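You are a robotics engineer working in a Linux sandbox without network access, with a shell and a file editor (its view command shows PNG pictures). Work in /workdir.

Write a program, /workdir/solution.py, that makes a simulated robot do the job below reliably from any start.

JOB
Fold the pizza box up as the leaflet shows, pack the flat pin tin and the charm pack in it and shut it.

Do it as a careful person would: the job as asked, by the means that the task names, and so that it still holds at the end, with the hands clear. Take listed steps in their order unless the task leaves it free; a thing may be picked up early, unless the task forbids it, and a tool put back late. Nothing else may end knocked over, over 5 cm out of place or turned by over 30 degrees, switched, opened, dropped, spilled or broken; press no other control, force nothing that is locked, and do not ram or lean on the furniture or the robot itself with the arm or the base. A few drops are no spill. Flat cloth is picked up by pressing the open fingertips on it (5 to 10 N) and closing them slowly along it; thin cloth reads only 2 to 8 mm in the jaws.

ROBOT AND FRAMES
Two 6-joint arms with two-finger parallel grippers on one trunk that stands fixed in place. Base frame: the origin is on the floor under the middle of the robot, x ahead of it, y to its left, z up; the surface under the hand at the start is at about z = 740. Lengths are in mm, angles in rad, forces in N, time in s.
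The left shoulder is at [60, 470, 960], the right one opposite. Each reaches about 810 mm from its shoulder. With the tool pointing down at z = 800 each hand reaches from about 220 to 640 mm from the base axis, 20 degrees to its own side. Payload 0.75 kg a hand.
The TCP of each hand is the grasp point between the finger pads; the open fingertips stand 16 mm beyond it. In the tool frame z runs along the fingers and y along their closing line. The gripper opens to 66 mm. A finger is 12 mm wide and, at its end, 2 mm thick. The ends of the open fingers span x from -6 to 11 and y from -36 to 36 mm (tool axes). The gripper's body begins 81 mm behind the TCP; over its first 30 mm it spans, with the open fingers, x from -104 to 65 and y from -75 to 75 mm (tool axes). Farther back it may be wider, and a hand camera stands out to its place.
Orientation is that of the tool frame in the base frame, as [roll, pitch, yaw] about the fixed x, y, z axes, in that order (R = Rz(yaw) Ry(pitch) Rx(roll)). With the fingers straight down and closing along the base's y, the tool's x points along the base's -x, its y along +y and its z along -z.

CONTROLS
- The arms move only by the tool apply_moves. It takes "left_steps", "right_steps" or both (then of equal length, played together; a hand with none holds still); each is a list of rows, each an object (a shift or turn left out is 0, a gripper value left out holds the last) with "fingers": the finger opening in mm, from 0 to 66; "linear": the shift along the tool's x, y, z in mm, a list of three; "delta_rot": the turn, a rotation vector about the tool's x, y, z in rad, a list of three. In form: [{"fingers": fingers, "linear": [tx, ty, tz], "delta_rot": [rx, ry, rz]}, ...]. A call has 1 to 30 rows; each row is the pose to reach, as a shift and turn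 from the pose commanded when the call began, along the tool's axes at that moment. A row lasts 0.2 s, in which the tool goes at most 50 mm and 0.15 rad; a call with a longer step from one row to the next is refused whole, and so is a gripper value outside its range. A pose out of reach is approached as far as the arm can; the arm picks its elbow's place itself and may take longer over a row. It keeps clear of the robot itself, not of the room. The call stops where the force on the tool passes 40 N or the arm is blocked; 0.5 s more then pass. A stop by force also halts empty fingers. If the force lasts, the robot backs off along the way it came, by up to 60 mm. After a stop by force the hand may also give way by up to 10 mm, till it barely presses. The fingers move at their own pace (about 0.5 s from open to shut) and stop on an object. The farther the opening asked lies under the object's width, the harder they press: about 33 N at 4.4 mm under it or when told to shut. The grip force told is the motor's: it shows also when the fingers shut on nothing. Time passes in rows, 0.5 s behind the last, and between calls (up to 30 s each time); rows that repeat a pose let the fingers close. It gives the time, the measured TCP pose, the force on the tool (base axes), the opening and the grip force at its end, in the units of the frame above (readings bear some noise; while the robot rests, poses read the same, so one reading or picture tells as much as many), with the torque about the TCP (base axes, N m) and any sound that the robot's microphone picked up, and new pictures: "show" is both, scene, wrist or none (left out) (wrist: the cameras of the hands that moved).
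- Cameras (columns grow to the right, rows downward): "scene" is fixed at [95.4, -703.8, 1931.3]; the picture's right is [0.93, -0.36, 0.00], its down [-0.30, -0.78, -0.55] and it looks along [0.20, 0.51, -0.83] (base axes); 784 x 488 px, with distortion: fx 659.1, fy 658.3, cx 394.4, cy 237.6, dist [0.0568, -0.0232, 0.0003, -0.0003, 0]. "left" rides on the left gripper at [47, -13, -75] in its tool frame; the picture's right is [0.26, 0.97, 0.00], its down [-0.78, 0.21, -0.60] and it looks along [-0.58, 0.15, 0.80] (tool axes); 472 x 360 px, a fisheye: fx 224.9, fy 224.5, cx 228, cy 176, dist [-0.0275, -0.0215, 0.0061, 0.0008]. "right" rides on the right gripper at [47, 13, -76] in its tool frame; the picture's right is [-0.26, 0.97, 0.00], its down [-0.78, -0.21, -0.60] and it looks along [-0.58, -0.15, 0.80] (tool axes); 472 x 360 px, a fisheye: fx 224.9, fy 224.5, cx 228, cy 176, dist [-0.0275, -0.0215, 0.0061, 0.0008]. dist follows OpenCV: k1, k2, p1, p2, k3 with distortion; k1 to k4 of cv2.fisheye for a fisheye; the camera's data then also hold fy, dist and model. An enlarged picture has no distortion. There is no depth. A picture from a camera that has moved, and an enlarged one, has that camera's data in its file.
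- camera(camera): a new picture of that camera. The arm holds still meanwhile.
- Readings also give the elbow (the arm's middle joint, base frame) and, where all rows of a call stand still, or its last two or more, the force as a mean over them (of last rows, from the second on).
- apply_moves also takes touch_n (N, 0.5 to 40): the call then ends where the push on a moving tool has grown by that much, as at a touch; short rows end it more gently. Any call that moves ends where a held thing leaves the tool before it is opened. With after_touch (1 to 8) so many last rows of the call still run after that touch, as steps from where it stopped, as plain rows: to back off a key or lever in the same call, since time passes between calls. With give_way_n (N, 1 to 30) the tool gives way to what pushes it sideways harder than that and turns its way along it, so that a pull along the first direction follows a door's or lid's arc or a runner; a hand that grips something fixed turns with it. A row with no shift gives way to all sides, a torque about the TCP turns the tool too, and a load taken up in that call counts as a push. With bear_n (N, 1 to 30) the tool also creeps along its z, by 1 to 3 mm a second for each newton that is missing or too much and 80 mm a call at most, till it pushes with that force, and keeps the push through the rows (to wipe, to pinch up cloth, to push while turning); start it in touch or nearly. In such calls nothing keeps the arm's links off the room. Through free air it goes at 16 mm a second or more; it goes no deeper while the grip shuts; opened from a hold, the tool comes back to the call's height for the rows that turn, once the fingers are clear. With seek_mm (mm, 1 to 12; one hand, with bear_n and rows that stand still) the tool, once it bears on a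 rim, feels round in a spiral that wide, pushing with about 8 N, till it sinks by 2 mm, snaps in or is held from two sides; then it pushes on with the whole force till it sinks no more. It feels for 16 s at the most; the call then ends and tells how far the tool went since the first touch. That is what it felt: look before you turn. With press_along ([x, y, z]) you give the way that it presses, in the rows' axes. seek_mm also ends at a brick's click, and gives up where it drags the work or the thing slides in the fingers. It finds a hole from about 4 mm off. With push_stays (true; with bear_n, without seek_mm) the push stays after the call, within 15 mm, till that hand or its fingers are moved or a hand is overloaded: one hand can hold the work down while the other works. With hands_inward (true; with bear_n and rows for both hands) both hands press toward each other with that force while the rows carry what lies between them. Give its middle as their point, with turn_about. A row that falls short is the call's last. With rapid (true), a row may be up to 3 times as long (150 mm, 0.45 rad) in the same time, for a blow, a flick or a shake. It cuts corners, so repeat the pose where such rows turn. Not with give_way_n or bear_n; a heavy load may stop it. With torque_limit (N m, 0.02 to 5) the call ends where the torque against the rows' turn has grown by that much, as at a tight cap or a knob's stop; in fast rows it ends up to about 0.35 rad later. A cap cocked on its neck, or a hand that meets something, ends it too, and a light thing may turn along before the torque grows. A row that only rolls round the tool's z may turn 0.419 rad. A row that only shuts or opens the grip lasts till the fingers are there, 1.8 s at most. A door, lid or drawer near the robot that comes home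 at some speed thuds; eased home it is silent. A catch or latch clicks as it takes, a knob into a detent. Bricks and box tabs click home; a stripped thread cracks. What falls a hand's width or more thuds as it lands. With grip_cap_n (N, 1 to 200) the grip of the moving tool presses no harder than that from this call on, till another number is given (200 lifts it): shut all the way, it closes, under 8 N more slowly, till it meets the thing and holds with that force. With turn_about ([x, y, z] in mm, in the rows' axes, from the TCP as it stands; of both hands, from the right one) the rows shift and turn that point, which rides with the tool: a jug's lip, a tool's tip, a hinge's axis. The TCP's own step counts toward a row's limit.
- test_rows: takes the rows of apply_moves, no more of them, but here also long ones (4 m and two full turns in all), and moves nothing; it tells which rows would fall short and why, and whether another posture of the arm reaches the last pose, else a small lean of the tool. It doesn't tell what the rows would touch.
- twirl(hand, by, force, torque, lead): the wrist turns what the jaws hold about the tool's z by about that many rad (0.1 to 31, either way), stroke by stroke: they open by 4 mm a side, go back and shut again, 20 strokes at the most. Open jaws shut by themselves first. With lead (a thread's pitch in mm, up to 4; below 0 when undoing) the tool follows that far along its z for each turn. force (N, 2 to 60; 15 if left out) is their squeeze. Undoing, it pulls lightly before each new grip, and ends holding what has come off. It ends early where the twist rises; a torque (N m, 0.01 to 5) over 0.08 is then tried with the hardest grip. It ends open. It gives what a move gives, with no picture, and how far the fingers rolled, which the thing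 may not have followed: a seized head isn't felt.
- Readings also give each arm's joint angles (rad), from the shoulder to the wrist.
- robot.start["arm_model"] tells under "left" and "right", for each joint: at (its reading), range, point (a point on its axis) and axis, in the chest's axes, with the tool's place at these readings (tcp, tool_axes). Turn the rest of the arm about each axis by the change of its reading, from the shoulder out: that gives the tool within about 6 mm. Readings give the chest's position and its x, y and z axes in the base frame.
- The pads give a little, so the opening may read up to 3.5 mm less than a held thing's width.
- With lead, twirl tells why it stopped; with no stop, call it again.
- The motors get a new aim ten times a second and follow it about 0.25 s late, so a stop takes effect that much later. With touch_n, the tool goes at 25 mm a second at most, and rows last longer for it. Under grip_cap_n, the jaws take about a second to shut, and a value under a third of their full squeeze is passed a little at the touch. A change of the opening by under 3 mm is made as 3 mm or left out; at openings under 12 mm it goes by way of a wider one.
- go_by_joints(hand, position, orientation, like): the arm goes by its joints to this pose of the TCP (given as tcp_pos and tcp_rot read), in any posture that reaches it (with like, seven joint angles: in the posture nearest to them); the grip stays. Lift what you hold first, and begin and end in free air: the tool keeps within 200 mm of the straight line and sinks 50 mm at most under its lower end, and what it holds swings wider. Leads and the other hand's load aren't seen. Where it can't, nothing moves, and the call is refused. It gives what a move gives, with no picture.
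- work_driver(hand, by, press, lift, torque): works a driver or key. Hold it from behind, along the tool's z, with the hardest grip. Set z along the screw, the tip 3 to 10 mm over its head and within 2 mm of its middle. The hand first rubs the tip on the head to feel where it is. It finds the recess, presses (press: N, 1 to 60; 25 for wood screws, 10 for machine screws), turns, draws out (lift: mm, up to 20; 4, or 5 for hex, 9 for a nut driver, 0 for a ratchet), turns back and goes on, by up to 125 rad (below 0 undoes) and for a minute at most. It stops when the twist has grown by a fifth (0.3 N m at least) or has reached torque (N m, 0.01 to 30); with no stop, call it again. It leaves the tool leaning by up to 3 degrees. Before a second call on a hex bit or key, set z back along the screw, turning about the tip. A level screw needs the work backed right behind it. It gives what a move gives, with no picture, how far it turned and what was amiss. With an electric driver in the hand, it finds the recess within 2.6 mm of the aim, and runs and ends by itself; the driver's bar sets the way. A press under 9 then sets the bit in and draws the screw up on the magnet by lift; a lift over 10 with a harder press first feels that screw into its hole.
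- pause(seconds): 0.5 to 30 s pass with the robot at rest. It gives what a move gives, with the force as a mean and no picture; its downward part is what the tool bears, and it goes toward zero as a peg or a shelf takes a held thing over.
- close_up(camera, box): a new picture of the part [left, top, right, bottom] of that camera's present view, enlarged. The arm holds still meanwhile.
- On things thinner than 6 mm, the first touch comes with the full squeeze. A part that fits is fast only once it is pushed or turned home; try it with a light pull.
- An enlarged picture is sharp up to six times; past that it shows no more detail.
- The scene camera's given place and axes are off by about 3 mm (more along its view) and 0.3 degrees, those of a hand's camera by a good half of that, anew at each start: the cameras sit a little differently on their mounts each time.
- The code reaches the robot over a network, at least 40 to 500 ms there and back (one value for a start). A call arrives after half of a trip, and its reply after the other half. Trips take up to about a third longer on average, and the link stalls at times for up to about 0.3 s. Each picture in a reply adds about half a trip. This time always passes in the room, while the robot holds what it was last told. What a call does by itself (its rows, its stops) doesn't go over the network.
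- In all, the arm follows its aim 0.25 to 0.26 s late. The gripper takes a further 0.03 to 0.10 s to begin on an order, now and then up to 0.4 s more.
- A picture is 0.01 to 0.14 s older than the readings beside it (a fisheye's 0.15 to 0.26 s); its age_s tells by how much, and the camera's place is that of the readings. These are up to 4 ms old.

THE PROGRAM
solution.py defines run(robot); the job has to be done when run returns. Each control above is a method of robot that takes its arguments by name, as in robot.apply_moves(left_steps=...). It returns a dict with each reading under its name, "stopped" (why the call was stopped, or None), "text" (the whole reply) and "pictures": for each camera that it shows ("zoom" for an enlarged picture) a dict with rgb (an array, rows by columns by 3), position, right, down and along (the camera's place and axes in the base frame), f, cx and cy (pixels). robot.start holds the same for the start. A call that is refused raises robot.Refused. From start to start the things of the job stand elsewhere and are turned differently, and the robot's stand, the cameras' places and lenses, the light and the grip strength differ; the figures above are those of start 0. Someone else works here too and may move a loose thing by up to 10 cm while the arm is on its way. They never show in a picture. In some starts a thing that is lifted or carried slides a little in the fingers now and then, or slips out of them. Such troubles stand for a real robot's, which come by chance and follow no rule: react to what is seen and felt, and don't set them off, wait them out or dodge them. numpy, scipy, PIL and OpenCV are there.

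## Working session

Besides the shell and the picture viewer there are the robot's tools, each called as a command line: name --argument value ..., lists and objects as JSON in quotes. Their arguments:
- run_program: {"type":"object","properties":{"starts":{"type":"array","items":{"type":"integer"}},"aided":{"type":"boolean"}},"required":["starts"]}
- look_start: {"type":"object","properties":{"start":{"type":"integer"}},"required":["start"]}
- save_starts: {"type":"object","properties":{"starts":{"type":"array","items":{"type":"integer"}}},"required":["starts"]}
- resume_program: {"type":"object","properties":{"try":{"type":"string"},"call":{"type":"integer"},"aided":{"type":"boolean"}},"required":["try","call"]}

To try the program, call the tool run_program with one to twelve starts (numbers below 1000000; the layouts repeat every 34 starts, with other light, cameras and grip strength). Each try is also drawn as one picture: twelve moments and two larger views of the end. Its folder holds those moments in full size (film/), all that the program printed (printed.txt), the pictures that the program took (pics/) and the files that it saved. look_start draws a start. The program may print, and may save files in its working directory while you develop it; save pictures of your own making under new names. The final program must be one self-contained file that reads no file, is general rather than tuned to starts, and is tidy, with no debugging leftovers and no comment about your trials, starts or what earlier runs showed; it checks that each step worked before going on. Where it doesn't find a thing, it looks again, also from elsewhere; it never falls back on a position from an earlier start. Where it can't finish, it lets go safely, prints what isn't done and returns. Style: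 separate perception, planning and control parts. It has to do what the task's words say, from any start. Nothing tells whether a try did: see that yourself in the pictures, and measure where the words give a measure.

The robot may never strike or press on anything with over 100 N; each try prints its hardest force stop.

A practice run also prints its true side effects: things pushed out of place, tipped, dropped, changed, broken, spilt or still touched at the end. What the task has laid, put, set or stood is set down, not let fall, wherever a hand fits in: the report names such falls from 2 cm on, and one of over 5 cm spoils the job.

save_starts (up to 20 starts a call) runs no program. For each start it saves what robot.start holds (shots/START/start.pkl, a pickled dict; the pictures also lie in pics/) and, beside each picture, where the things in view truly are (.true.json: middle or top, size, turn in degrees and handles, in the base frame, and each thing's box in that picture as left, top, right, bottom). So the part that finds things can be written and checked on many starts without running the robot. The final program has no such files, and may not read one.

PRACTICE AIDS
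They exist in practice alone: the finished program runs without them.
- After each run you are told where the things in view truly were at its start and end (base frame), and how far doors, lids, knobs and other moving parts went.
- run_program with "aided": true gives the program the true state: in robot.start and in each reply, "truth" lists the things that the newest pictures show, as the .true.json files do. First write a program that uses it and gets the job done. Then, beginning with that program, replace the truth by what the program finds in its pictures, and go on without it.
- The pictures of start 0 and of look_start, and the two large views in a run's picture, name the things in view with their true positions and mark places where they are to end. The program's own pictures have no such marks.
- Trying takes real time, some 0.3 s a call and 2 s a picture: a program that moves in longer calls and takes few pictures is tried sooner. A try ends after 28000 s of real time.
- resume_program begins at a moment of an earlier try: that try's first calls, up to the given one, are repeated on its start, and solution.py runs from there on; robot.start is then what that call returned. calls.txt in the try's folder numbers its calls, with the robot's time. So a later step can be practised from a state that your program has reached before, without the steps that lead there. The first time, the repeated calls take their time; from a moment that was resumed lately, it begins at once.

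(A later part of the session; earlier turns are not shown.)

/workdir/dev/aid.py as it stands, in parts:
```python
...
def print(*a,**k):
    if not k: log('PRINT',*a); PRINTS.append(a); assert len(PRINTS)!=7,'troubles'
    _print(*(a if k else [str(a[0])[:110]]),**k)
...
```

run_program --starts '[2000,2001,2002,2003,2004,2005,2006,2007,2008,2009]'

```text
start 2000: the program ran to its end; ended at 766 s after 290 calls; force stops 0; side effects: none; picture: runs/142_start2000/film.png
truly, at the start (base frame, mm): pizza box middle [490.0, -40.0, 741.0], turned 180.0 degrees; flat pin tin middle [548.0, 324.0, 756.0], turned 93.0 degrees; pizza box inside top [490.0, -42.0, 743.0], turned 180.0 degrees; charm pack middle [455.0, 312.0, 756.0], turned 102.0 degrees; pizza box right side middle [374.0, -40.0, 741.0], turned to 0.0 degrees (shut 90.0, open 0.0); pizza box right front ear middle [374.0, 82.0, 741.0], turned to -0.0 degrees (shut 90.0, open 0.0); pizza box right back ear middle [374.0, -161.0, 741.0], turned to 0.0 degrees (shut 90.0, open 0.0); pizza box inner wall middle [490.0, 136.0, 741.0], turned to 0.0 degrees (shut 90.0, open 0.0); pizza box wall top middle [490.0, 109.0, 741.0], turned to -0.0 degrees (shut 90.0, open 0.0); notions board middle [501.0, 318.0, 744.0], turned 97.0 degrees; pizza box front wall middle [490.0, 81.0, 741.0], turned to -0.0 degrees (shut 90.0, open 0.0); pizza box back wall middle [490.0, -162.0, 741.0], turned to -0.0 degrees (shut 90.0, open 0.0); pizza box right lid wing middle [384.0, -281.0, 741.0], turned to 0.0 degrees (shut 90.0, open 0.0); pizza box left side middle [606.0, -40.0, 741.0], turned to 0.0 degrees (shut 90.0, open 0.0); pizza box left front ear middle [606.0, 82.0, 741.0], turned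 to -0.0 degrees (shut 90.0, open 0.0); pizza box lid middle [490.0, -278.0, 741.0], turned to 0.0 degrees (shut 90.0, open 0.0)
truly, at the end (base frame, mm): pizza box wall top middle [407.0, 55.0, 790.0], turned to 93.9 degrees (shut 90.0, open 0.0); notions board middle [502.0, 318.0, 744.0], turned 97.0 degrees; pizza box front wall middle [407.0, 58.0, 766.0], turned to 89.4 degrees (shut 90.0, open 0.0); pizza box inner wall middle [407.0, 51.0, 766.0], turned to 85.2 degrees (shut 90.0, open 0.0); pizza box lid flap middle [407.0, 46.0, 765.0], turned to 85.6 degrees (shut 90.0, open 0.0); pizza box lid middle [406.0, -46.0, 788.0], turned to 94.1 degrees (shut 90.0, open 0.0); pizza box right side middle [315.0, -38.0, 766.0], turned to 89.8 degrees (shut 90.0, open 0.0); pizza box right lid wing middle [321.0, -43.0, 769.0], turned to 93.5 degrees (shut 90.0, open 0.0); pizza box back wall middle [406.0, -137.0, 766.0], turned to 87.6 degrees (shut 90.0, open 0.0); pizza box left side middle [498.0, -39.0, 766.0], turned to 89.9 degrees (shut 90.0, open 0.0); pizza box leaflet middle [797.0, -191.0, 873.0], turned -103.0 degrees
truly, parts that move: pizza box right side turns from 90 (shut) to 0 (open) degrees: 0 at the start, -0.3 to 152.5 on the way, 89.8 at the end; pizza box right front ear turns from 90 (shut) to 0 (open) degrees: -0 at the start, -40.3 to 164.1 on the way, 89.6 at the end; pizza box right back ear turns from 90 (shut) to 0 (open) degrees: 0 at the start, -40.7 to 164.6 on the way, 89.4 at the end; pizza box inner wall turns from 90 (shut) to 0 (open) degrees: 0 at the start, 0 to 107.9 on the way, 85.2 at the end; pizza box wall top turns from 90 (shut) to 0 (open) degrees: -0 at the start, -0.1 to 97.1 on the way, 93.9 at the end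; pizza box front wall turns from 90 (shut) to 0 (open) degrees: -0 at the start, -0 to 90.5 on the way, 89.4 at the end; pizza box back wall turns from 90 (shut) to 0 (open) degrees: -0 at the start, -0 to 90.5 on the way, 87.6 at the end; pizza box right lid wing turns from 90 (shut) to 0 (open) degrees: 0 at the start, 0 to 171.5 on the way, 93.5 at the end
The box is folded, packed and shut.

start 2001: the program ran to its end; ended at 934 s after 384 calls; force stops 0; side effects: none; picture: runs/142_start2001/film.png
truly, at the start (base frame, mm): pizza box middle [390.0, -90.0, 741.0], turned 180.0 degrees; flat pin tin middle [515.0, 238.0, 756.0], turned 97.0 degrees; pizza box inside top [390.0, -92.0, 743.0], turned 180.0 degrees; charm pack middle [423.0, 221.0, 756.0], turned 106.0 degrees; pizza box back wall middle [390.0, -212.0, 741.0], turned to -0.0 degrees (shut 90.0, open 0.0); pizza box right side middle [274.0, -90.0, 741.0], turned to 0.0 degrees (shut 90.0, open 0.0); pizza box left side middle [506.0, -90.0, 741.0], turned to 0.0 degrees (shut 90.0, open 0.0); pizza box right back ear middle [274.0, -211.0, 741.0], turned to 0.0 degrees (shut 90.0, open 0.0); pizza box left back ear middle [506.0, -211.0, 741.0], turned to 0.0 degrees (shut 90.0, open 0.0); pizza box front wall middle [390.0, 31.0, 741.0], turned to -0.0 degrees (shut 90.0, open 0.0); pizza box lid middle [390.0, -328.0, 741.0], turned to 0.0 degrees (shut 90.0, open 0.0); pizza box wall top middle [390.0, 59.0, 741.0], turned to -0.0 degrees (shut 90.0, open 0.0); pizza box right front ear middle [274.0, 32.0, 741.0], turned to -0.0 degrees (shut 90.0, open 0.0); pizza box left front ear middle [506.0, 32.0, 741.0], turned to -0.0 degrees (shut 90.0, open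 0.0); pizza box right lid wing middle [284.0, -331.0, 741.0], turned to 0.0 degrees (shut 90.0, open 0.0); pizza box left lid wing middle [496.0, -331.0, 741.0], turned to 0.0 degrees (shut 90.0, open 0.0)
truly, at the end (base frame, mm): notions board middle [470.0, 229.0, 744.0], turned 101.0 degrees; pizza box wall top middle [414.0, 58.0, 790.0], turned to 91.6 degrees (shut 90.0, open 0.0); pizza box front wall middle [415.0, 61.0, 766.0], turned to 89.4 degrees (shut 90.0, open 0.0); pizza box inner wall middle [414.0, 54.0, 766.0], turned to 87.5 degrees (shut 90.0, open 0.0); pizza box lid flap middle [414.0, 49.0, 767.0], turned to 86.1 degrees (shut 90.0, open 0.0); pizza box lid middle [411.0, -43.0, 789.0], turned to 93.6 degrees (shut 90.0, open 0.0); pizza box right side middle [319.0, -33.0, 766.0], turned to 89.4 degrees (shut 90.0, open 0.0); pizza box left side middle [503.0, -39.0, 766.0], turned to 89.7 degrees (shut 90.0, open 0.0); pizza box back wall middle [408.0, -133.0, 766.0], turned to 87.5 degrees (shut 90.0, open 0.0)
truly, parts that move: pizza box back wall turns from 90 (shut) to 0 (open) degrees: -0 at the start, -1.9 to 90.5 on the way, 87.5 at the end; pizza box right side turns from 90 (shut) to 0 (open) degrees: 0 at the start, 0 to 156.8 on the way, 89.4 at the end; pizza box left side turns from 90 (shut) to 0 (open) degrees: 0 at the start, 0 to 151 on the way, 89.7 at the end; pizza box right back ear turns from 90 (shut) to 0 (open) degrees: 0 at the start, -57.6 to 162.6 on the way, 89.4 at the end; pizza box left back ear turns from 90 (shut) to 0 (open) degrees: 0 at the start, -34.6 to 163.9 on the way, 89.4 at the end; pizza box front wall turns from 90 (shut) to 0 (open) degrees: -0 at the start, -0 to 90.5 on the way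, 89.4 at the end; pizza box lid turns from 90 (shut) to 0 (open) degrees: 0 at the start, -0.4 to 93.6 on the way, 93.6 at the end; pizza box wall top turns from 90 (shut) to 0 (open) degrees: -0 at the start, -0.1 to 97.1 on the way, 91.6 at the end
The box is folded, packed and shut.

start 2002: the program ran to its end; ended at 769 s after 315 calls; force stops 0; side effects: none; picture: runs/142_start2002/film.png
truly, at the start (base frame, mm): pizza box middle [390.0, 10.0, 741.0], turned 180.0 degrees; flat pin tin middle [351.0, 332.0, 756.0], turned -80.0 degrees; pizza box inside top [390.0, 8.0, 743.0], turned 180.0 degrees; charm pack middle [442.0, 355.0, 756.0], turned -71.0 degrees; pizza box back wall middle [390.0, -112.0, 741.0], turned to -0.0 degrees (shut 90.0, open 0.0); pizza box right side middle [274.0, 10.0, 741.0], turned to 0.0 degrees (shut 90.0, open 0.0); pizza box right back ear middle [274.0, -111.0, 741.0], turned to 0.0 degrees (shut 90.0, open 0.0); pizza box left side middle [506.0, 10.0, 741.0], turned to 0.0 degrees (shut 90.0, open 0.0); pizza box left back ear middle [506.0, -111.0, 741.0], turned to 0.0 degrees (shut 90.0, open 0.0); pizza box front wall middle [390.0, 131.0, 741.0], turned to -0.0 degrees (shut 90.0, open 0.0); pizza box lid middle [390.0, -228.0, 741.0], turned to 0.0 degrees (shut 90.0, open 0.0); pizza box right front ear middle [274.0, 132.0, 741.0], turned to -0.0 degrees (shut 90.0, open 0.0); pizza box right lid wing middle [284.0, -231.0, 741.0], turned to 0.0 degrees (shut 90.0, open 0.0); pizza box wall top middle [390.0, 159.0, 741.0], turned to -0.0 degrees (shut 90.0, open 0.0); notions board middle [397.0, 344.0, 744.0], turned -76.0 degrees; pizza box left lid wing middle [496.0,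 -231.0, 741.0], turned to 0.0 degrees (shut 90.0, open 0.0)
truly, at the end (base frame, mm): notions board middle [396.0, 344.0, 744.0], turned -76.0 degrees; pizza box wall top middle [417.0, 52.0, 790.0], turned to 94.6 degrees (shut 90.0, open 0.0); pizza box front wall middle [417.0, 56.0, 766.0], turned to 89.4 degrees (shut 90.0, open 0.0); pizza box inner wall middle [417.0, 49.0, 766.0], turned to 84.5 degrees (shut 90.0, open 0.0); pizza box lid flap middle [417.0, 44.0, 765.0], turned to 85.7 degrees (shut 90.0, open 0.0); pizza box lid middle [413.0, -48.0, 788.0], turned to 94.0 degrees (shut 90.0, open 0.0); pizza box right side middle [322.0, -38.0, 766.0], turned to 89.8 degrees (shut 90.0, open 0.0); pizza box left side middle [505.0, -45.0, 766.0], turned to 89.7 degrees (shut 90.0, open 0.0); pizza box back wall middle [409.0, -139.0, 766.0], turned to 87.5 degrees (shut 90.0, open 0.0); pizza box leaflet middle [734.0, -46.0, 873.0], turned -101.0 degrees
truly, parts that move: pizza box back wall turns from 90 (shut) to 0 (open) degrees: -0 at the start, -1.4 to 90.5 on the way, 87.5 at the end; pizza box right side turns from 90 (shut) to 0 (open) degrees: 0 at the start, 0 to 151 on the way, 89.8 at the end; pizza box right back ear turns from 90 (shut) to 0 (open) degrees: 0 at the start, -36.4 to 160.7 on the way, 89.4 at the end; pizza box left side turns from 90 (shut) to 0 (open) degrees: 0 at the start, 0 to 151.7 on the way, 89.7 at the end; pizza box left back ear turns from 90 (shut) to 0 (open) degrees: 0 at the start, -37.9 to 164.1 on the way, 89.4 at the end; pizza box front wall turns from 90 (shut) to 0 (open) degrees: -0 at the start, -0 to 90 on the way, 89.4 at the end; pizza box lid turns from 90 (shut) to 0 (open) degrees: 0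 at the start, -1.4 to 94 on the way, 94 at the end; pizza box right front ear turns from 90 (shut) to 0 (open) degrees: -0 at the start, -36 to 161.4 on the way, 89.6 at the end
The box is folded, packed and shut.

start 2003: the program ran to its end; ended at 824 s after 313 calls; force stops 1, the hardest at 40 N; side effects: none; picture: runs/142_start2003/film.png
truly, at the start (base frame, mm): pizza box middle [440.0, -40.0, 741.0], turned -180.0 degrees; flat pin tin middle [351.0, 300.0, 756.0], turned -63.0 degrees; pizza box inside top [440.0, -42.0, 743.0], turned -180.0 degrees; charm pack middle [432.0, 348.0, 756.0], turned -54.0 degrees; pizza box right side middle [324.0, -40.0, 741.0], turned to 0.0 degrees (shut 90.0, open 0.0); notions board middle [392.0, 324.0, 744.0], turned -59.0 degrees; pizza box right back ear middle [324.0, -161.0, 741.0], turned to 0.0 degrees (shut 90.0, open 0.0); pizza box back wall middle [440.0, -162.0, 741.0], turned to -0.0 degrees (shut 90.0, open 0.0); pizza box right front ear middle [324.0, 82.0, 741.0], turned to -0.0 degrees (shut 90.0, open 0.0); pizza box front wall middle [440.0, 81.0, 741.0], turned to -0.0 degrees (shut 90.0, open 0.0); pizza box wall top middle [440.0, 109.0, 741.0], turned to -0.0 degrees (shut 90.0, open 0.0); pizza box inner wall middle [440.0, 136.0, 741.0], turned to 0.0 degrees (shut 90.0, open 0.0); pizza box left side middle [556.0, -40.0, 741.0], turned to 0.0 degrees (shut 90.0, open 0.0); pizza box right lid wing middle [334.0, -281.0, 741.0], turned to 0.0 degrees (shut 90.0, open 0.0); pizza box left back ear middle [556.0, -161.0, 741.0], turned to 0.0 degrees (shut 90.0, open 0.0); pizza box lid middle [440.0, -278.0, 741.0], turned to 0.0 degrees (shut 90.0, open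 0.0)
truly, at the end (base frame, mm): notions board middle [396.0, 322.0, 744.0], turned -59.0 degrees; pizza box wall top middle [403.0, 54.0, 790.0], turned to 90.9 degrees (shut 90.0, open 0.0); pizza box front wall middle [403.0, 57.0, 766.0], turned to 89.4 degrees (shut 90.0, open 0.0); pizza box inner wall middle [403.0, 50.0, 766.0], turned to 88.3 degrees (shut 90.0, open 0.0); pizza box lid flap middle [403.0, 45.0, 766.0], turned to 85.9 degrees (shut 90.0, open 0.0); pizza box lid middle [403.0, -47.0, 788.0], turned to 93.8 degrees (shut 90.0, open 0.0); pizza box right side middle [311.0, -40.0, 766.0], turned to 89.4 degrees (shut 90.0, open 0.0); pizza box right lid wing middle [317.0, -44.0, 769.0], turned to 93.7 degrees (shut 90.0, open 0.0); pizza box left side middle [494.0, -40.0, 766.0], turned to 91.2 degrees (shut 90.0, open 0.0); pizza box back wall middle [403.0, -137.0, 766.0], turned to 87.5 degrees (shut 90.0, open 0.0)
truly, parts that move: pizza box right side turns from 90 (shut) to 0 (open) degrees: 0 at the start, 0 to 151.4 on the way, 89.4 at the end; pizza box right back ear turns from 90 (shut) to 0 (open) degrees: 0 at the start, -36.7 to 164.6 on the way, 89.4 at the end; pizza box back wall turns from 90 (shut) to 0 (open) degrees: -0 at the start, -0.6 to 90.5 on the way, 87.5 at the end; pizza box right front ear turns from 90 (shut) to 0 (open) degrees: -0 at the start, -36.3 to 162.9 on the way, 89.6 at the end; pizza box front wall turns from 90 (shut) to 0 (open) degrees: -0 at the start, -0 to 90.5 on the way, 89.4 at the end; pizza box wall top turns from 90 (shut) to 0 (open) degrees: -0 at the start, -0 to 97.6 on the way, 90.9 at the end; pizza box inner wall turns from 90 (shut) to 0 (open) degrees: 0 at the start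, 0 to 109 on the way, 88.3 at the end; pizza box left side turns from 90 (shut) to 0 (open) degrees: 0 at the start, 0 to 157.3 on the way, 91.2 at the end
Trying again to turn the ears in: stopped in row 21 (left hand): the force on the tool passed its limit at 40 N (the readings are from after the stop); the commanded pose is now the measured one
The box is folded, packed and shut.

start 2004: the program ran to its end; ended at 965 s after 410 calls; force stops 0; side effects: none; picture: runs/142_start2004/film.png
truly, at the start (base frame, mm): pizza box middle [390.0, -90.0, 741.0], turned 180.0 degrees; flat pin tin middle [444.0, 258.0, 756.0], turned 75.0 degrees; pizza box inside top [390.0, -92.0, 743.0], turned 180.0 degrees; charm pack middle [351.0, 275.0, 756.0], turned 84.0 degrees; notions board middle [397.0, 267.0, 744.0], turned 79.0 degrees; pizza box right side middle [274.0, -90.0, 741.0], turned to 0.0 degrees (shut 90.0, open 0.0); pizza box back wall middle [390.0, -212.0, 741.0], turned to -0.0 degrees (shut 90.0, open 0.0); pizza box right back ear middle [274.0, -211.0, 741.0], turned to 0.0 degrees (shut 90.0, open 0.0); pizza box front wall middle [390.0, 31.0, 741.0], turned to -0.0 degrees (shut 90.0, open 0.0); pizza box right front ear middle [274.0, 32.0, 741.0], turned to -0.0 degrees (shut 90.0, open 0.0); pizza box wall top middle [390.0, 59.0, 741.0], turned to -0.0 degrees (shut 90.0, open 0.0); pizza box left side middle [506.0, -90.0, 741.0], turned to 0.0 degrees (shut 90.0, open 0.0); pizza box inner wall middle [390.0, 86.0, 741.0], turned to 0.0 degrees (shut 90.0, open 0.0); pizza box left back ear middle [506.0, -211.0, 741.0], turned to 0.0 degrees (shut 90.0, open 0.0); pizza box left front ear middle [506.0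, 32.0, 741.0], turned to -0.0 degrees (shut 90.0, open 0.0); pizza box lid middle [390.0, -328.0, 741.0], turned to 0.0 degrees (shut 90.0, open 0.0)
truly, at the end (base frame, mm): pizza box middle [411.0, -41.0, 741.0], turned 177.0 degrees; notions board middle [398.0, 266.0, 744.0], turned 79.0 degrees; pizza box wall top middle [416.0, 53.0, 790.0], turned to 91.4 degrees (shut 90.0, open 0.0); pizza box front wall middle [416.0, 56.0, 766.0], turned to 89.4 degrees (shut 90.0, open 0.0); pizza box inner wall middle [416.0, 49.0, 766.0], turned to 87.7 degrees (shut 90.0, open 0.0); pizza box lid flap middle [415.0, 44.0, 767.0], turned to 86.2 degrees (shut 90.0, open 0.0); pizza box lid middle [410.0, -48.0, 789.0], turned to 93.5 degrees (shut 90.0, open 0.0); pizza box right side middle [319.0, -36.0, 766.0], turned to 89.5 degrees (shut 90.0, open 0.0); pizza box right lid wing middle [325.0, -40.0, 770.0], turned to 92.9 degrees (shut 90.0, open 0.0); pizza box left side middle [502.0, -46.0, 766.0], turned to 89.5 degrees (shut 90.0, open 0.0); pizza box back wall middle [406.0, -138.0, 766.0], turned to 87.5 degrees (shut 90.0, open 0.0); pizza box right back ear middle [342.0, -131.0, 766.0], turned to 89.4 degrees (shut 90.0, open 0.0)
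truly, parts that move: pizza box right side turns from 90 (shut) to 0 (open) degrees: 0 at the start, 0 to 150.2 on the way, 89.5 at the end; pizza box back wall turns from 90 (shut) to 0 (open) degrees: -0 at the start, -1.3 to 90.5 on the way, 87.5 at the end; pizza box right back ear turns from 90 (shut) to 0 (open) degrees: 0 at the start, -32.6 to 167.7 on the way, 89.4 at the end; pizza box front wall turns from 90 (shut) to 0 (open) degrees: -0 at the start, -0 to 90.5 on the way, 89.4 at the end; pizza box right front ear turns from 90 (shut) to 0 (open) degrees: -0 at the start, -32.2 to 161.6 on the way, 89.6 at the end; pizza box wall top turns from 90 (shut) to 0 (open) degrees: -0 at the start, -0.1 to 97.1 on the way, 91.4 at the end; pizza box left side turns from 90 (shut) to 0 (open) degrees: 0 at the start, 0 to 149.6 on the way, 89.5 at the end; pizza box inner wall turns from 90 (shut) to 0 (open) degrees: 0 at the start, 0 to 110.7 on the way, 87.7 at the end
Trying again to fold the side walls up: the box is not where it was
Trying again to fold the side walls up: the box is not where it was
Trying again to shut the lid: the back wall did not stand up
The box is folded, packed and shut.

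start 2005: the program ran to its end; ended at 806 s after 336 calls; force stops 0; side effects: none; picture: runs/142_start2005/film.png
truly, at the start (base frame, mm): pizza box middle [390.0, -90.0, 741.0], turned -180.0 degrees; flat pin tin middle [438.0, 211.0, 756.0], turned -90.0 degrees; pizza box inside top [390.0, -92.0, 743.0], turned -180.0 degrees; charm pack middle [532.0, 217.0, 756.0], turned -81.0 degrees; pizza box right side middle [274.0, -90.0, 741.0], turned to 0.0 degrees (shut 90.0, open 0.0); pizza box right front ear middle [274.0, 32.0, 741.0], turned to -0.0 degrees (shut 90.0, open 0.0); pizza box right back ear middle [274.0, -211.0, 741.0], turned to 0.0 degrees (shut 90.0, open 0.0); pizza box front wall middle [390.0, 31.0, 741.0], turned to -0.0 degrees (shut 90.0, open 0.0); pizza box wall top middle [390.0, 59.0, 741.0], turned to -0.0 degrees (shut 90.0, open 0.0); pizza box back wall middle [390.0, -212.0, 741.0], turned to -0.0 degrees (shut 90.0, open 0.0); pizza box inner wall middle [390.0, 86.0, 741.0], turned to 0.0 degrees (shut 90.0, open 0.0); notions board middle [485.0, 214.0, 744.0], turned -86.0 degrees; pizza box left side middle [506.0, -90.0, 741.0], turned to 0.0 degrees (shut 90.0, open 0.0); pizza box left front ear middle [506.0, 32.0, 741.0], turned to -0.0 degrees (shut 90.0, open 0.0); pizza box right lid wing middle [284.0, -331.0, 741.0], turned to 0.0 degrees (shut 90.0, open 0.0); pizza box left back ear middle [506.0, -211.0, 741.0], turned to 0.0 degrees (shut 90.0, open 0.0)
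truly, at the end (base frame, mm): notions board middle [485.0, 214.0, 744.0], turned -86.0 degrees; pizza box wall top middle [414.0, 51.0, 790.0], turned to 93.9 degrees (shut 90.0, open 0.0); pizza box front wall middle [414.0, 54.0, 766.0], turned to 89.4 degrees (shut 90.0, open 0.0); pizza box inner wall middle [414.0, 47.0, 766.0], turned to 85.3 degrees (shut 90.0, open 0.0); pizza box lid flap middle [414.0, 42.0, 766.0], turned to 85.9 degrees (shut 90.0, open 0.0); pizza box lid middle [413.0, -50.0, 788.0], turned to 93.8 degrees (shut 90.0, open 0.0); pizza box right side middle [321.0, -42.0, 766.0], turned to 89.7 degrees (shut 90.0, open 0.0); pizza box right lid wing middle [327.0, -46.0, 769.0], turned to 93.4 degrees (shut 90.0, open 0.0); pizza box back wall middle [412.0, -141.0, 766.0], turned to 87.5 degrees (shut 90.0, open 0.0); pizza box left side middle [504.0, -44.0, 766.0], turned to 89.7 degrees (shut 90.0, open 0.0)
truly, parts that move: pizza box right side turns from 90 (shut) to 0 (open) degrees: 0 at the start, -0.1 to 150.3 on the way, 89.7 at the end; pizza box right front ear turns from 90 (shut) to 0 (open) degrees: -0 at the start, -32.4 to 162.2 on the way, 89.6 at the end; pizza box right back ear turns from 90 (shut) to 0 (open) degrees: 0 at the start, -32.8 to 163.5 on the way, 89.4 at the end; pizza box front wall turns from 90 (shut) to 0 (open) degrees: -0 at the start, -0 to 90.5 on the way, 89.4 at the end; pizza box wall top turns from 90 (shut) to 0 (open) degrees: -0 at the start, -0 to 97.3 on the way, 93.9 at the end; pizza box back wall turns from 90 (shut) to 0 (open) degrees: -0 at the start, -0.1 to 90.5 on the way, 87.5 at the end; pizza box inner wall turns from 90 (shut) to 0 (open) degrees: 0 at the start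, 0 to 109.2 on the way, 85.3 at the end; pizza box left side turns from 90 (shut) to 0 (open) degrees: 0 at the start, 0 to 150.6 on the way, 89.7 at the end
Trying again to fold the front wall and latch it: the strip did not roll over
The box is folded, packed and shut.

start 2006: the program ran to its end; ended at 735 s after 290 calls; force stops 0; side effects: none; picture: runs/142_start2006/film.png
truly, at the start (base frame, mm): pizza box middle [440.0, -40.0, 741.0], turned 180.0 degrees; flat pin tin middle [358.0, 365.0, 756.0], turned 158.0 degrees; pizza box inside top [440.0, -42.0, 743.0], turned 180.0 degrees; charm pack middle [329.0, 275.0, 756.0], turned 167.0 degrees; pizza box right side middle [324.0, -40.0, 741.0], turned to 0.0 degrees (shut 90.0, open 0.0); notions board middle [343.0, 320.0, 744.0], turned 162.0 degrees; pizza box right back ear middle [324.0, -161.0, 741.0], turned to 0.0 degrees (shut 90.0, open 0.0); pizza box right front ear middle [324.0, 82.0, 741.0], turned to -0.0 degrees (shut 90.0, open 0.0); pizza box back wall middle [440.0, -162.0, 741.0], turned to -0.0 degrees (shut 90.0, open 0.0); pizza box front wall middle [440.0, 81.0, 741.0], turned to -0.0 degrees (shut 90.0, open 0.0); pizza box wall top middle [440.0, 109.0, 741.0], turned to -0.0 degrees (shut 90.0, open 0.0); pizza box inner wall middle [440.0, 136.0, 741.0], turned to 0.0 degrees (shut 90.0, open 0.0); pizza box left side middle [556.0, -40.0, 741.0], turned to 0.0 degrees (shut 90.0, open 0.0); pizza box left back ear middle [556.0, -161.0, 741.0], turned to 0.0 degrees (shut 90.0, open 0.0); pizza box right lid wing middle [334.0, -281.0, 741.0], turned to 0.0 degrees (shut 90.0, open 0.0); pizza box left front ear middle [556.0, 82.0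, 741.0], turned to -0.0 degrees (shut 90.0, open 0.0)
truly, at the end (base frame, mm): notions board middle [344.0, 320.0, 744.0], turned 162.0 degrees; pizza box wall top middle [407.0, 52.0, 790.0], turned to 90.7 degrees (shut 90.0, open 0.0); pizza box front wall middle [407.0, 56.0, 766.0], turned to 89.4 degrees (shut 90.0, open 0.0); pizza box inner wall middle [407.0, 49.0, 766.0], turned to 88.5 degrees (shut 90.0, open 0.0); pizza box lid flap middle [407.0, 44.0, 769.0], turned to 86.7 degrees (shut 90.0, open 0.0); pizza box lid middle [409.0, -48.0, 790.0], turned to 93.0 degrees (shut 90.0, open 0.0); pizza box right side middle [317.0, -43.0, 766.0], turned to 89.3 degrees (shut 90.0, open 0.0); pizza box right lid wing middle [323.0, -46.0, 771.0], turned to 94.0 degrees (shut 90.0, open 0.0); pizza box left side middle [500.0, -40.0, 766.0], turned to 90.1 degrees (shut 90.0, open 0.0); pizza box back wall middle [410.0, -139.0, 766.0], turned to 87.5 degrees (shut 90.0, open 0.0); pizza box leaflet middle [784.0, 17.0, 873.0], turned -89.0 degrees
truly, parts that move: pizza box right side turns from 90 (shut) to 0 (open) degrees: 0 at the start, 0 to 151.5 on the way, 89.3 at the end; pizza box right back ear turns from 90 (shut) to 0 (open) degrees: 0 at the start, -37.3 to 164.6 on the way, 89.4 at the end; pizza box right front ear turns from 90 (shut) to 0 (open) degrees: -0 at the start, -36.9 to 163 on the way, 89.6 at the end; pizza box back wall turns from 90 (shut) to 0 (open) degrees: -0 at the start, -0 to 90.5 on the way, 87.5 at the end; pizza box front wall turns from 90 (shut) to 0 (open) degrees: -0 at the start, -0.1 to 90.5 on the way, 89.4 at the end; pizza box wall top turns from 90 (shut) to 0 (open) degrees: -0 at the start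, -0 to 97.2 on the way, 90.7 at the end; pizza box inner wall turns from 90 (shut) to 0 (open) degrees: 0 at the start, 0 to 109.1 on the way, 88.5 at the end; pizza box left side turns from 90 (shut) to 0 (open) degrees: 0 at the start, 0 to 153 on the way, 90.1 at the end
The box is folded, packed and shut.

start 2007: the program ran to its end; ended at 703 s after 282 calls; force stops 0; side effects: none; picture: runs/142_start2007/film.png
truly, at the start (base frame, mm): pizza box middle [440.0, -90.0, 741.0], turned -180.0 degrees; flat pin tin middle [515.0, 228.0, 756.0], turned 45.0 degrees; pizza box inside top [440.0, -92.0, 743.0], turned -180.0 degrees; charm pack middle [444.0, 290.0, 756.0], turned 54.0 degrees; pizza box right front ear middle [324.0, 32.0, 741.0], turned to -0.0 degrees (shut 90.0, open 0.0); pizza box inner wall middle [440.0, 86.0, 741.0], turned to 0.0 degrees (shut 90.0, open 0.0); pizza box wall top middle [440.0, 59.0, 741.0], turned to -0.0 degrees (shut 90.0, open 0.0); pizza box front wall middle [440.0, 31.0, 741.0], turned to -0.0 degrees (shut 90.0, open 0.0); notions board middle [480.0, 259.0, 744.0], turned 49.0 degrees; pizza box right side middle [324.0, -90.0, 741.0], turned to 0.0 degrees (shut 90.0, open 0.0); pizza box right back ear middle [324.0, -211.0, 741.0], turned to 0.0 degrees (shut 90.0, open 0.0); pizza box left front ear middle [556.0, 32.0, 741.0], turned to -0.0 degrees (shut 90.0, open 0.0); pizza box back wall middle [440.0, -212.0, 741.0], turned to -0.0 degrees (shut 90.0, open 0.0); pizza box right lid wing middle [334.0, -331.0, 741.0], turned to 0.0 degrees (shut 90.0, open 0.0); pizza box left side middle [556.0, -90.0, 741.0], turned to 0.0 degrees (shut 90.0, open 0.0); pizza box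 lid middle [440.0, -328.0, 741.0], turned to 0.0 degrees (shut 90.0, open 0.0)
truly, at the end (base frame, mm): notions board middle [480.0, 259.0, 744.0], turned 49.0 degrees; pizza box wall top middle [409.0, 55.0, 791.0], turned to 90.3 degrees (shut 90.0, open 0.0); pizza box front wall middle [409.0, 58.0, 766.0], turned to 89.4 degrees (shut 90.0, open 0.0); pizza box inner wall middle [409.0, 51.0, 766.0], turned to 88.8 degrees (shut 90.0, open 0.0); pizza box lid flap middle [409.0, 46.0, 768.0], turned to 86.4 degrees (shut 90.0, open 0.0); pizza box lid middle [408.0, -46.0, 789.0], turned to 93.3 degrees (shut 90.0, open 0.0); pizza box right side middle [316.0, -38.0, 766.0], turned to 89.4 degrees (shut 90.0, open 0.0); pizza box right lid wing middle [322.0, -42.0, 770.0], turned to 92.5 degrees (shut 90.0, open 0.0); pizza box back wall middle [407.0, -137.0, 766.0], turned to 87.5 degrees (shut 90.0, open 0.0); pizza box left side middle [499.0, -40.0, 766.0], turned to 89.9 degrees (shut 90.0, open 0.0)
truly, parts that move: pizza box right front ear turns from 90 (shut) to 0 (open) degrees: -0 at the start, -35.4 to 163.5 on the way, 89.6 at the end; pizza box inner wall turns from 90 (shut) to 0 (open) degrees: 0 at the start, 0 to 110.3 on the way, 88.8 at the end; pizza box wall top turns from 90 (shut) to 0 (open) degrees: -0 at the start, -0.1 to 97.1 on the way, 90.3 at the end; pizza box front wall turns from 90 (shut) to 0 (open) degrees: -0 at the start, -0 to 90.5 on the way, 89.4 at the end; pizza box right side turns from 90 (shut) to 0 (open) degrees: 0 at the start, -0.3 to 151.1 on the way, 89.4 at the end; pizza box right back ear turns from 90 (shut) to 0 (open) degrees: 0 at the start, -35.8 to 162.9 on the way, 89.4 at the end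; pizza box left front ear turns from 90 (shut) to 0 (open) degrees: -0 at the start, -36.5 to 165 on the way, 89.6 at the end; pizza box back wall turns from 90 (shut) to 0 (open) degrees: -0 at the start, -0.3 to 90.5 on the way, 87.5 at the end
The box is folded, packed and shut.

start 2008: the program ran to its end; ended at 756 s after 280 calls; force stops 0; side effects: none; picture: runs/142_start2008/film.png
truly, at the start (base frame, mm): pizza box middle [390.0, -90.0, 741.0], turned 180.0 degrees; flat pin tin middle [387.0, 286.0, 756.0], turned 161.0 degrees; pizza box inside top [390.0, -92.0, 743.0], turned 180.0 degrees; charm pack middle [363.0, 196.0, 756.0], turned 170.0 degrees; notions board middle [375.0, 241.0, 744.0], turned 165.0 degrees; pizza box inner wall middle [390.0, 86.0, 741.0], turned to 0.0 degrees (shut 90.0, open 0.0); pizza box wall top middle [390.0, 59.0, 741.0], turned to -0.0 degrees (shut 90.0, open 0.0); pizza box front wall middle [390.0, 31.0, 741.0], turned to -0.0 degrees (shut 90.0, open 0.0); pizza box right front ear middle [274.0, 32.0, 741.0], turned to -0.0 degrees (shut 90.0, open 0.0); pizza box left front ear middle [506.0, 32.0, 741.0], turned to -0.0 degrees (shut 90.0, open 0.0); pizza box right side middle [274.0, -90.0, 741.0], turned to 0.0 degrees (shut 90.0, open 0.0); pizza box right back ear middle [274.0, -211.0, 741.0], turned to 0.0 degrees (shut 90.0, open 0.0); pizza box back wall middle [390.0, -212.0, 741.0], turned to -0.0 degrees (shut 90.0, open 0.0); pizza box left side middle [506.0, -90.0, 741.0], turned to 0.0 degrees (shut 90.0, open 0.0); pizza box right lid wing middle [284.0, -331.0, 741.0], turned to 0.0 degrees (shut 90.0, open 0.0); pizza box left back ear middle [506.0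, -211.0, 741.0], turned to 0.0 degrees (shut 90.0, open 0.0)
truly, at the end (base frame, mm): notions board middle [376.0, 240.0, 744.0], turned 165.0 degrees; pizza box wall top middle [404.0, 57.0, 790.0], turned to 91.1 degrees (shut 90.0, open 0.0); pizza box front wall middle [404.0, 60.0, 766.0], turned to 89.4 degrees (shut 90.0, open 0.0); pizza box inner wall middle [404.0, 53.0, 766.0], turned to 88.0 degrees (shut 90.0, open 0.0); pizza box lid flap middle [404.0, 48.0, 767.0], turned to 86.2 degrees (shut 90.0, open 0.0); pizza box lid middle [406.0, -44.0, 789.0], turned to 93.5 degrees (shut 90.0, open 0.0); pizza box right side middle [314.0, -39.0, 766.0], turned to 89.4 degrees (shut 90.0, open 0.0); pizza box right lid wing middle [320.0, -43.0, 770.0], turned to 93.4 degrees (shut 90.0, open 0.0); pizza box left side middle [498.0, -35.0, 766.0], turned to 89.9 degrees (shut 90.0, open 0.0); pizza box back wall middle [408.0, -135.0, 766.0], turned to 87.5 degrees (shut 90.0, open 0.0)
truly, parts that move: pizza box inner wall turns from 90 (shut) to 0 (open) degrees: 0 at the start, 0 to 110.7 on the way, 88 at the end; pizza box wall top turns from 90 (shut) to 0 (open) degrees: -0 at the start, -0.1 to 93.4 on the way, 91.1 at the end; pizza box front wall turns from 90 (shut) to 0 (open) degrees: -0 at the start, -0 to 90.5 on the way, 89.4 at the end; pizza box right front ear turns from 90 (shut) to 0 (open) degrees: -0 at the start, -36 to 162 on the way, 89.6 at the end; pizza box left front ear turns from 90 (shut) to 0 (open) degrees: -0 at the start, -34.9 to 166.9 on the way, 89.6 at the end; pizza box right side turns from 90 (shut) to 0 (open) degrees: 0 at the start, 0 to 151.3 on the way, 89.4 at the end; pizza box right back ear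 turns from 90 (shut) to 0 (open) degrees: 0 at the start, -36.4 to 163.2 on the way, 89.4 at the end; pizza box back wall turns from 90 (shut) to 0 (open) degrees: -0 at the start, -0.1 to 90.5 on the way, 87.5 at the end
The box is folded, packed and shut.

start 2009: the program ran to its end; ended at 701 s after 292 calls; force stops 0; side effects: none; picture: runs/142_start2009/film.png
truly, at the start (base frame, mm): pizza box middle [390.0, -140.0, 741.0], turned -180.0 degrees; flat pin tin middle [345.0, 209.0, 756.0], turned -109.0 degrees; pizza box inside top [390.0, -142.0, 743.0], turned -180.0 degrees; charm pack middle [436.0, 185.0, 756.0], turned -100.0 degrees; notions board middle [390.0, 197.0, 744.0], turned -105.0 degrees; pizza box right side middle [274.0, -140.0, 741.0], turned to 0.0 degrees (shut 90.0, open 0.0); pizza box inner wall middle [390.0, 36.0, 741.0], turned to 0.0 degrees (shut 90.0, open 0.0); pizza box right front ear middle [274.0, -18.0, 741.0], turned to -0.0 degrees (shut 90.0, open 0.0); pizza box wall top middle [390.0, 9.0, 741.0], turned to -0.0 degrees (shut 90.0, open 0.0); pizza box front wall middle [390.0, -19.0, 741.0], turned to -0.0 degrees (shut 90.0, open 0.0); pizza box right back ear middle [274.0, -261.0, 741.0], turned to 0.0 degrees (shut 90.0, open 0.0); pizza box back wall middle [390.0, -262.0, 741.0], turned to -0.0 degrees (shut 90.0, open 0.0); pizza box left front ear middle [506.0, -18.0, 741.0], turned to -0.0 degrees (shut 90.0, open 0.0); pizza box left side middle [506.0, -140.0, 741.0], turned to 0.0 degrees (shut 90.0, open 0.0); pizza box right lid wing middle [284.0, -381.0, 741.0], turned to 0.0 degrees (shut 90.0, open 0.0); pizza box left back ear middle [506.0, -261.0, 741.0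], turned to 0.0 degrees (shut 90.0, open 0.0)
truly, at the end (base frame, mm): notions board middle [391.0, 197.0, 744.0], turned -105.0 degrees; pizza box wall top middle [409.0, 51.0, 790.0], turned to 94.0 degrees (shut 90.0, open 0.0); pizza box front wall middle [409.0, 54.0, 766.0], turned to 89.4 degrees (shut 90.0, open 0.0); pizza box inner wall middle [408.0, 47.0, 766.0], turned to 85.2 degrees (shut 90.0, open 0.0); pizza box lid flap middle [408.0, 42.0, 765.0], turned to 85.6 degrees (shut 90.0, open 0.0); pizza box lid middle [407.0, -50.0, 788.0], turned to 94.1 degrees (shut 90.0, open 0.0); pizza box right side middle [315.0, -42.0, 766.0], turned to 89.7 degrees (shut 90.0, open 0.0); pizza box right lid wing middle [321.0, -46.0, 769.0], turned to 93.5 degrees (shut 90.0, open 0.0); pizza box left side middle [499.0, -44.0, 766.0], turned to 89.7 degrees (shut 90.0, open 0.0); pizza box back wall middle [405.0, -141.0, 766.0], turned to 87.5 degrees (shut 90.0, open 0.0); pizza box leaflet middle [699.0, -161.0, 873.0], turned -84.0 degrees
truly, parts that move: pizza box right side turns from 90 (shut) to 0 (open) degrees: 0 at the start, 0 to 150.8 on the way, 89.7 at the end; pizza box inner wall turns from 90 (shut) to 0 (open) degrees: 0 at the start, 0 to 109.2 on the way, 85.2 at the end; pizza box right front ear turns from 90 (shut) to 0 (open) degrees: -0 at the start, -33.5 to 160.9 on the way, 89.6 at the end; pizza box wall top turns from 90 (shut) to 0 (open) degrees: -0 at the start, -0 to 97 on the way, 94 at the end; pizza box front wall turns from 90 (shut) to 0 (open) degrees: -0 at the start, -0 to 90.5 on the way, 89.4 at the end; pizza box right back ear turns from 90 (shut) to 0 (open) degrees: 0 at the start, -33.9 to 162.8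 on the way, 89.4 at the end; pizza box back wall turns from 90 (shut) to 0 (open) degrees: -0 at the start, -0.3 to 90.5 on the way, 87.5 at the end; pizza box left front ear turns from 90 (shut) to 0 (open) degrees: -0 at the start, -30.4 to 164.7 on the way, 89.6 at the end
The box is folded, packed and shut.
```

```bash
cd /workdir && md5sum solution.py && wc solution.py && ls runs | grep '^142' && ls runs/142_start2000 runs/142_start2000/film && ls runs/142_start2000/pics | tail -30 && cat dev/pv.py
```

```text
689182bbdfdccef2f8f5d67bbb187c42  solution.py
 1764 11841 94108 solution.py
142_start2000
142_start2001
142_start2002
142_start2003
142_start2004
142_start2005
142_start2006
142_start2007
142_start2008
142_start2009
runs/142_start2000:
calls.txt
film
film.png
pics
printed.txt
solution.py

runs/142_start2000/film:
00_0s.png
01_23s.png
02_64s.png
03_92s.png
04_122s.png
05_175s.png
06_221s.png
07_309s.png
08_390s.png
09_499s.png
10_694s.png
11_766s.png
264_right.json
264_right.png
269_right.json
269_right.png
271_right.json
271_right.png
273_left.json
273_left.png
283_left.json
283_left.png
285_left.json
285_left.png
293_left.json
293_left.png
294_left.json
294_left.png
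296_left.json
296_left.png
303_left.json
303_left.png
304_left.json
304_left.png
307_left.json
307_left.png
316_left.json
316_left.png
333_left.json
333_left.png
334_left.json
334_left.png
import os,sys,pickle,glob,time
exec(open('/workdir/src/a_geom.py').read()+open('/workdir/src/b_see.py').read())
np.set_printoptions(precision=1, suppress=True, linewidth=170)
def shots(run): return pickle.load(open(sorted(glob.glob(f'/workdir/runs/{run}*/shots.pkl'))[0],'rb'))
def view_of(s):
    p=dict(s['pic'])
    if 'png' in p: p['rgb']=cv2.imdecode(np.frombuffer(p.pop('png'),np.uint8),1)
    return View(p)
def montage(ims,cols,name='m0.png',w=None):
    if w: ims=[cv2.resize(i,(w,round(i.shape[0]*w/i.shape[1])),interpolation=cv2.INTER_AREA) for i in ims]
    ims=ims+[0*ims[0]]*(-len(ims)%cols); cv2.imwrite('/workdir/'+name,np.vstack([np.hstack(ims[i:i+cols]) for i in range(0,len(ims),cols)])[...,::-1])
def label(im,t): im=im.copy(); cv2.putText(im,t,(4,16),0,.55,(0,0,0),3); cv2.putText(im,t,(4,16),0,.55,(0,255,0),1); return im
if __name__=='__main__':
    S=shots(sys.argv[1]); print([(i,s['tag'],s['hand'][0]) for i,s in enumerate(S)])
    montage([label(view_of(S[i]).rgb,f"{i} {S[i]['tag']} {S[i]['hand']}") for i in eval(sys.argv[2])],5,w=330)
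```

```bash
cd /workdir && python3 - <<'E'
import cv2,glob,numpy as np
ims=[]
for d in sorted(glob.glob('runs/142_start*')):
    f=sorted(glob.glob(d+'/film/*.png'))[-1]
    im=cv2.imread(f); print(d,f,im.shape, cv2.imread(d+'/film.png').shape)
E
cat runs/142_start2000/printed.txt | tail -20; tail -5 runs/142_start2000/calls.txt
```

```text
runs/142_start2000 runs/142_start2000/film/11_766s.png (400, 640, 3) (1000, 1280, 3)
runs/142_start2001 runs/142_start2001/film/11_934s.png (400, 640, 3) (1000, 1280, 3)
runs/142_start2002 runs/142_start2002/film/11_769s.png (400, 640, 3) (1000, 1280, 3)
runs/142_start2003 runs/142_start2003/film/11_824s.png (400, 640, 3) (1000, 1280, 3)
runs/142_start2004 runs/142_start2004/film/11_965s.png (400, 640, 3) (1000, 1280, 3)
runs/142_start2005 runs/142_start2005/film/11_806s.png (400, 640, 3) (1000, 1280, 3)
runs/142_start2006 runs/142_start2006/film/11_735s.png (400, 640, 3) (1000, 1280, 3)
runs/142_start2007 runs/142_start2007/film/11_703s.png (400, 640, 3) (1000, 1280, 3)
runs/142_start2008 runs/142_start2008/film/11_756s.png (400, 640, 3) (1000, 1280, 3)
runs/142_start2009 runs/142_start2009/film/11_701s.png (400, 640, 3) (1000, 1280, 3)
The box is folded, packed and shut.
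286 757.4 s camera
287 759.1 s apply_moves
288 760.9 s apply_moves
289 762.3 s apply_moves
290 765.7 s apply_moves
```

View /workdir/runs/142_start2000/film.png

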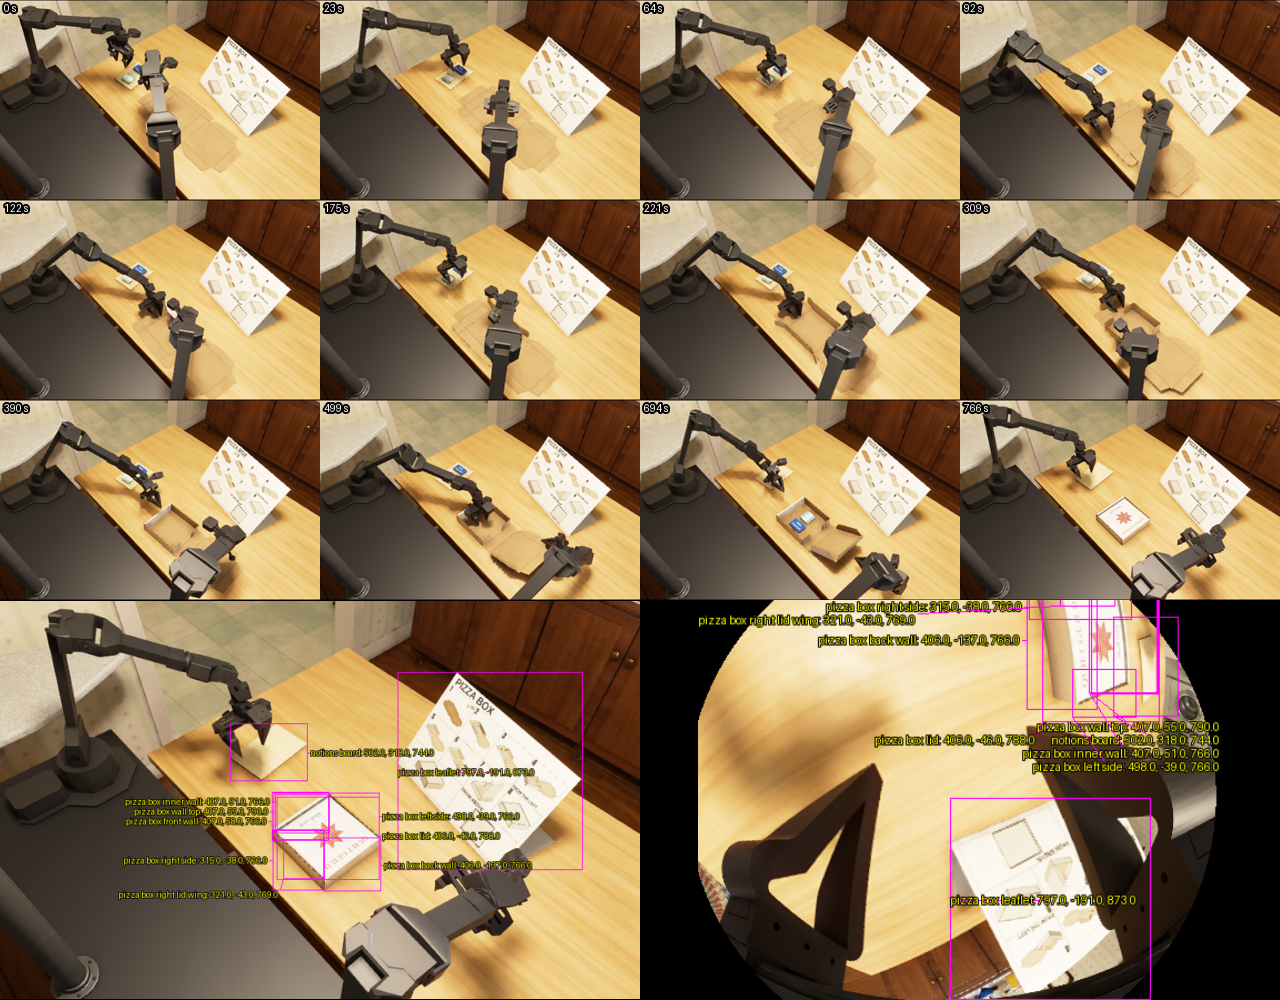

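```bash
cd /workdir && python3 - <<'E'
import cv2,glob,numpy as np
ims=[]
for d in sorted(glob.glob('runs/142_start*')):
    f=sorted(glob.glob(d+'/film/*.png'))[-1]
    im=cv2.imread(f)[110:350,160:480]
    im=cv2.resize(im,(400,300),interpolation=cv2.INTER_CUBIC)
    cv2.putText(im,d[-4:],(4,18),0,.6,(0,0,0),3);cv2.putText(im,d[-4:],(4,18),0,.6,(0,255,0),1)
    ims.append(im)
ims+= [0*ims[0]]*2
cv2.imwrite('m0.png',np.vstack([np.hstack(ims[i:i+4]) for i in range(0,12,4)]))
E
for d in runs/142_start*; do echo $d; ls $d/pics | grep scene.png | tr '\n' ' '; echo; done
```

```text
runs/142_start2000
000_scene.png 003_scene.png 
runs/142_start2001
000_scene.png 003_scene.png 
runs/142_start2002
000_scene.png 003_scene.png 
runs/142_start2003
000_scene.png 003_scene.png 
runs/142_start2004
000_scene.png 003_scene.png 
runs/142_start2005
000_scene.png 003_scene.png 
runs/142_start2006
000_scene.png 003_scene.png 
runs/142_start2007
000_scene.png 003_scene.png 
runs/142_start2008
000_scene.png 003_scene.png 
runs/142_start2009
000_scene.png 003_scene.png 
```

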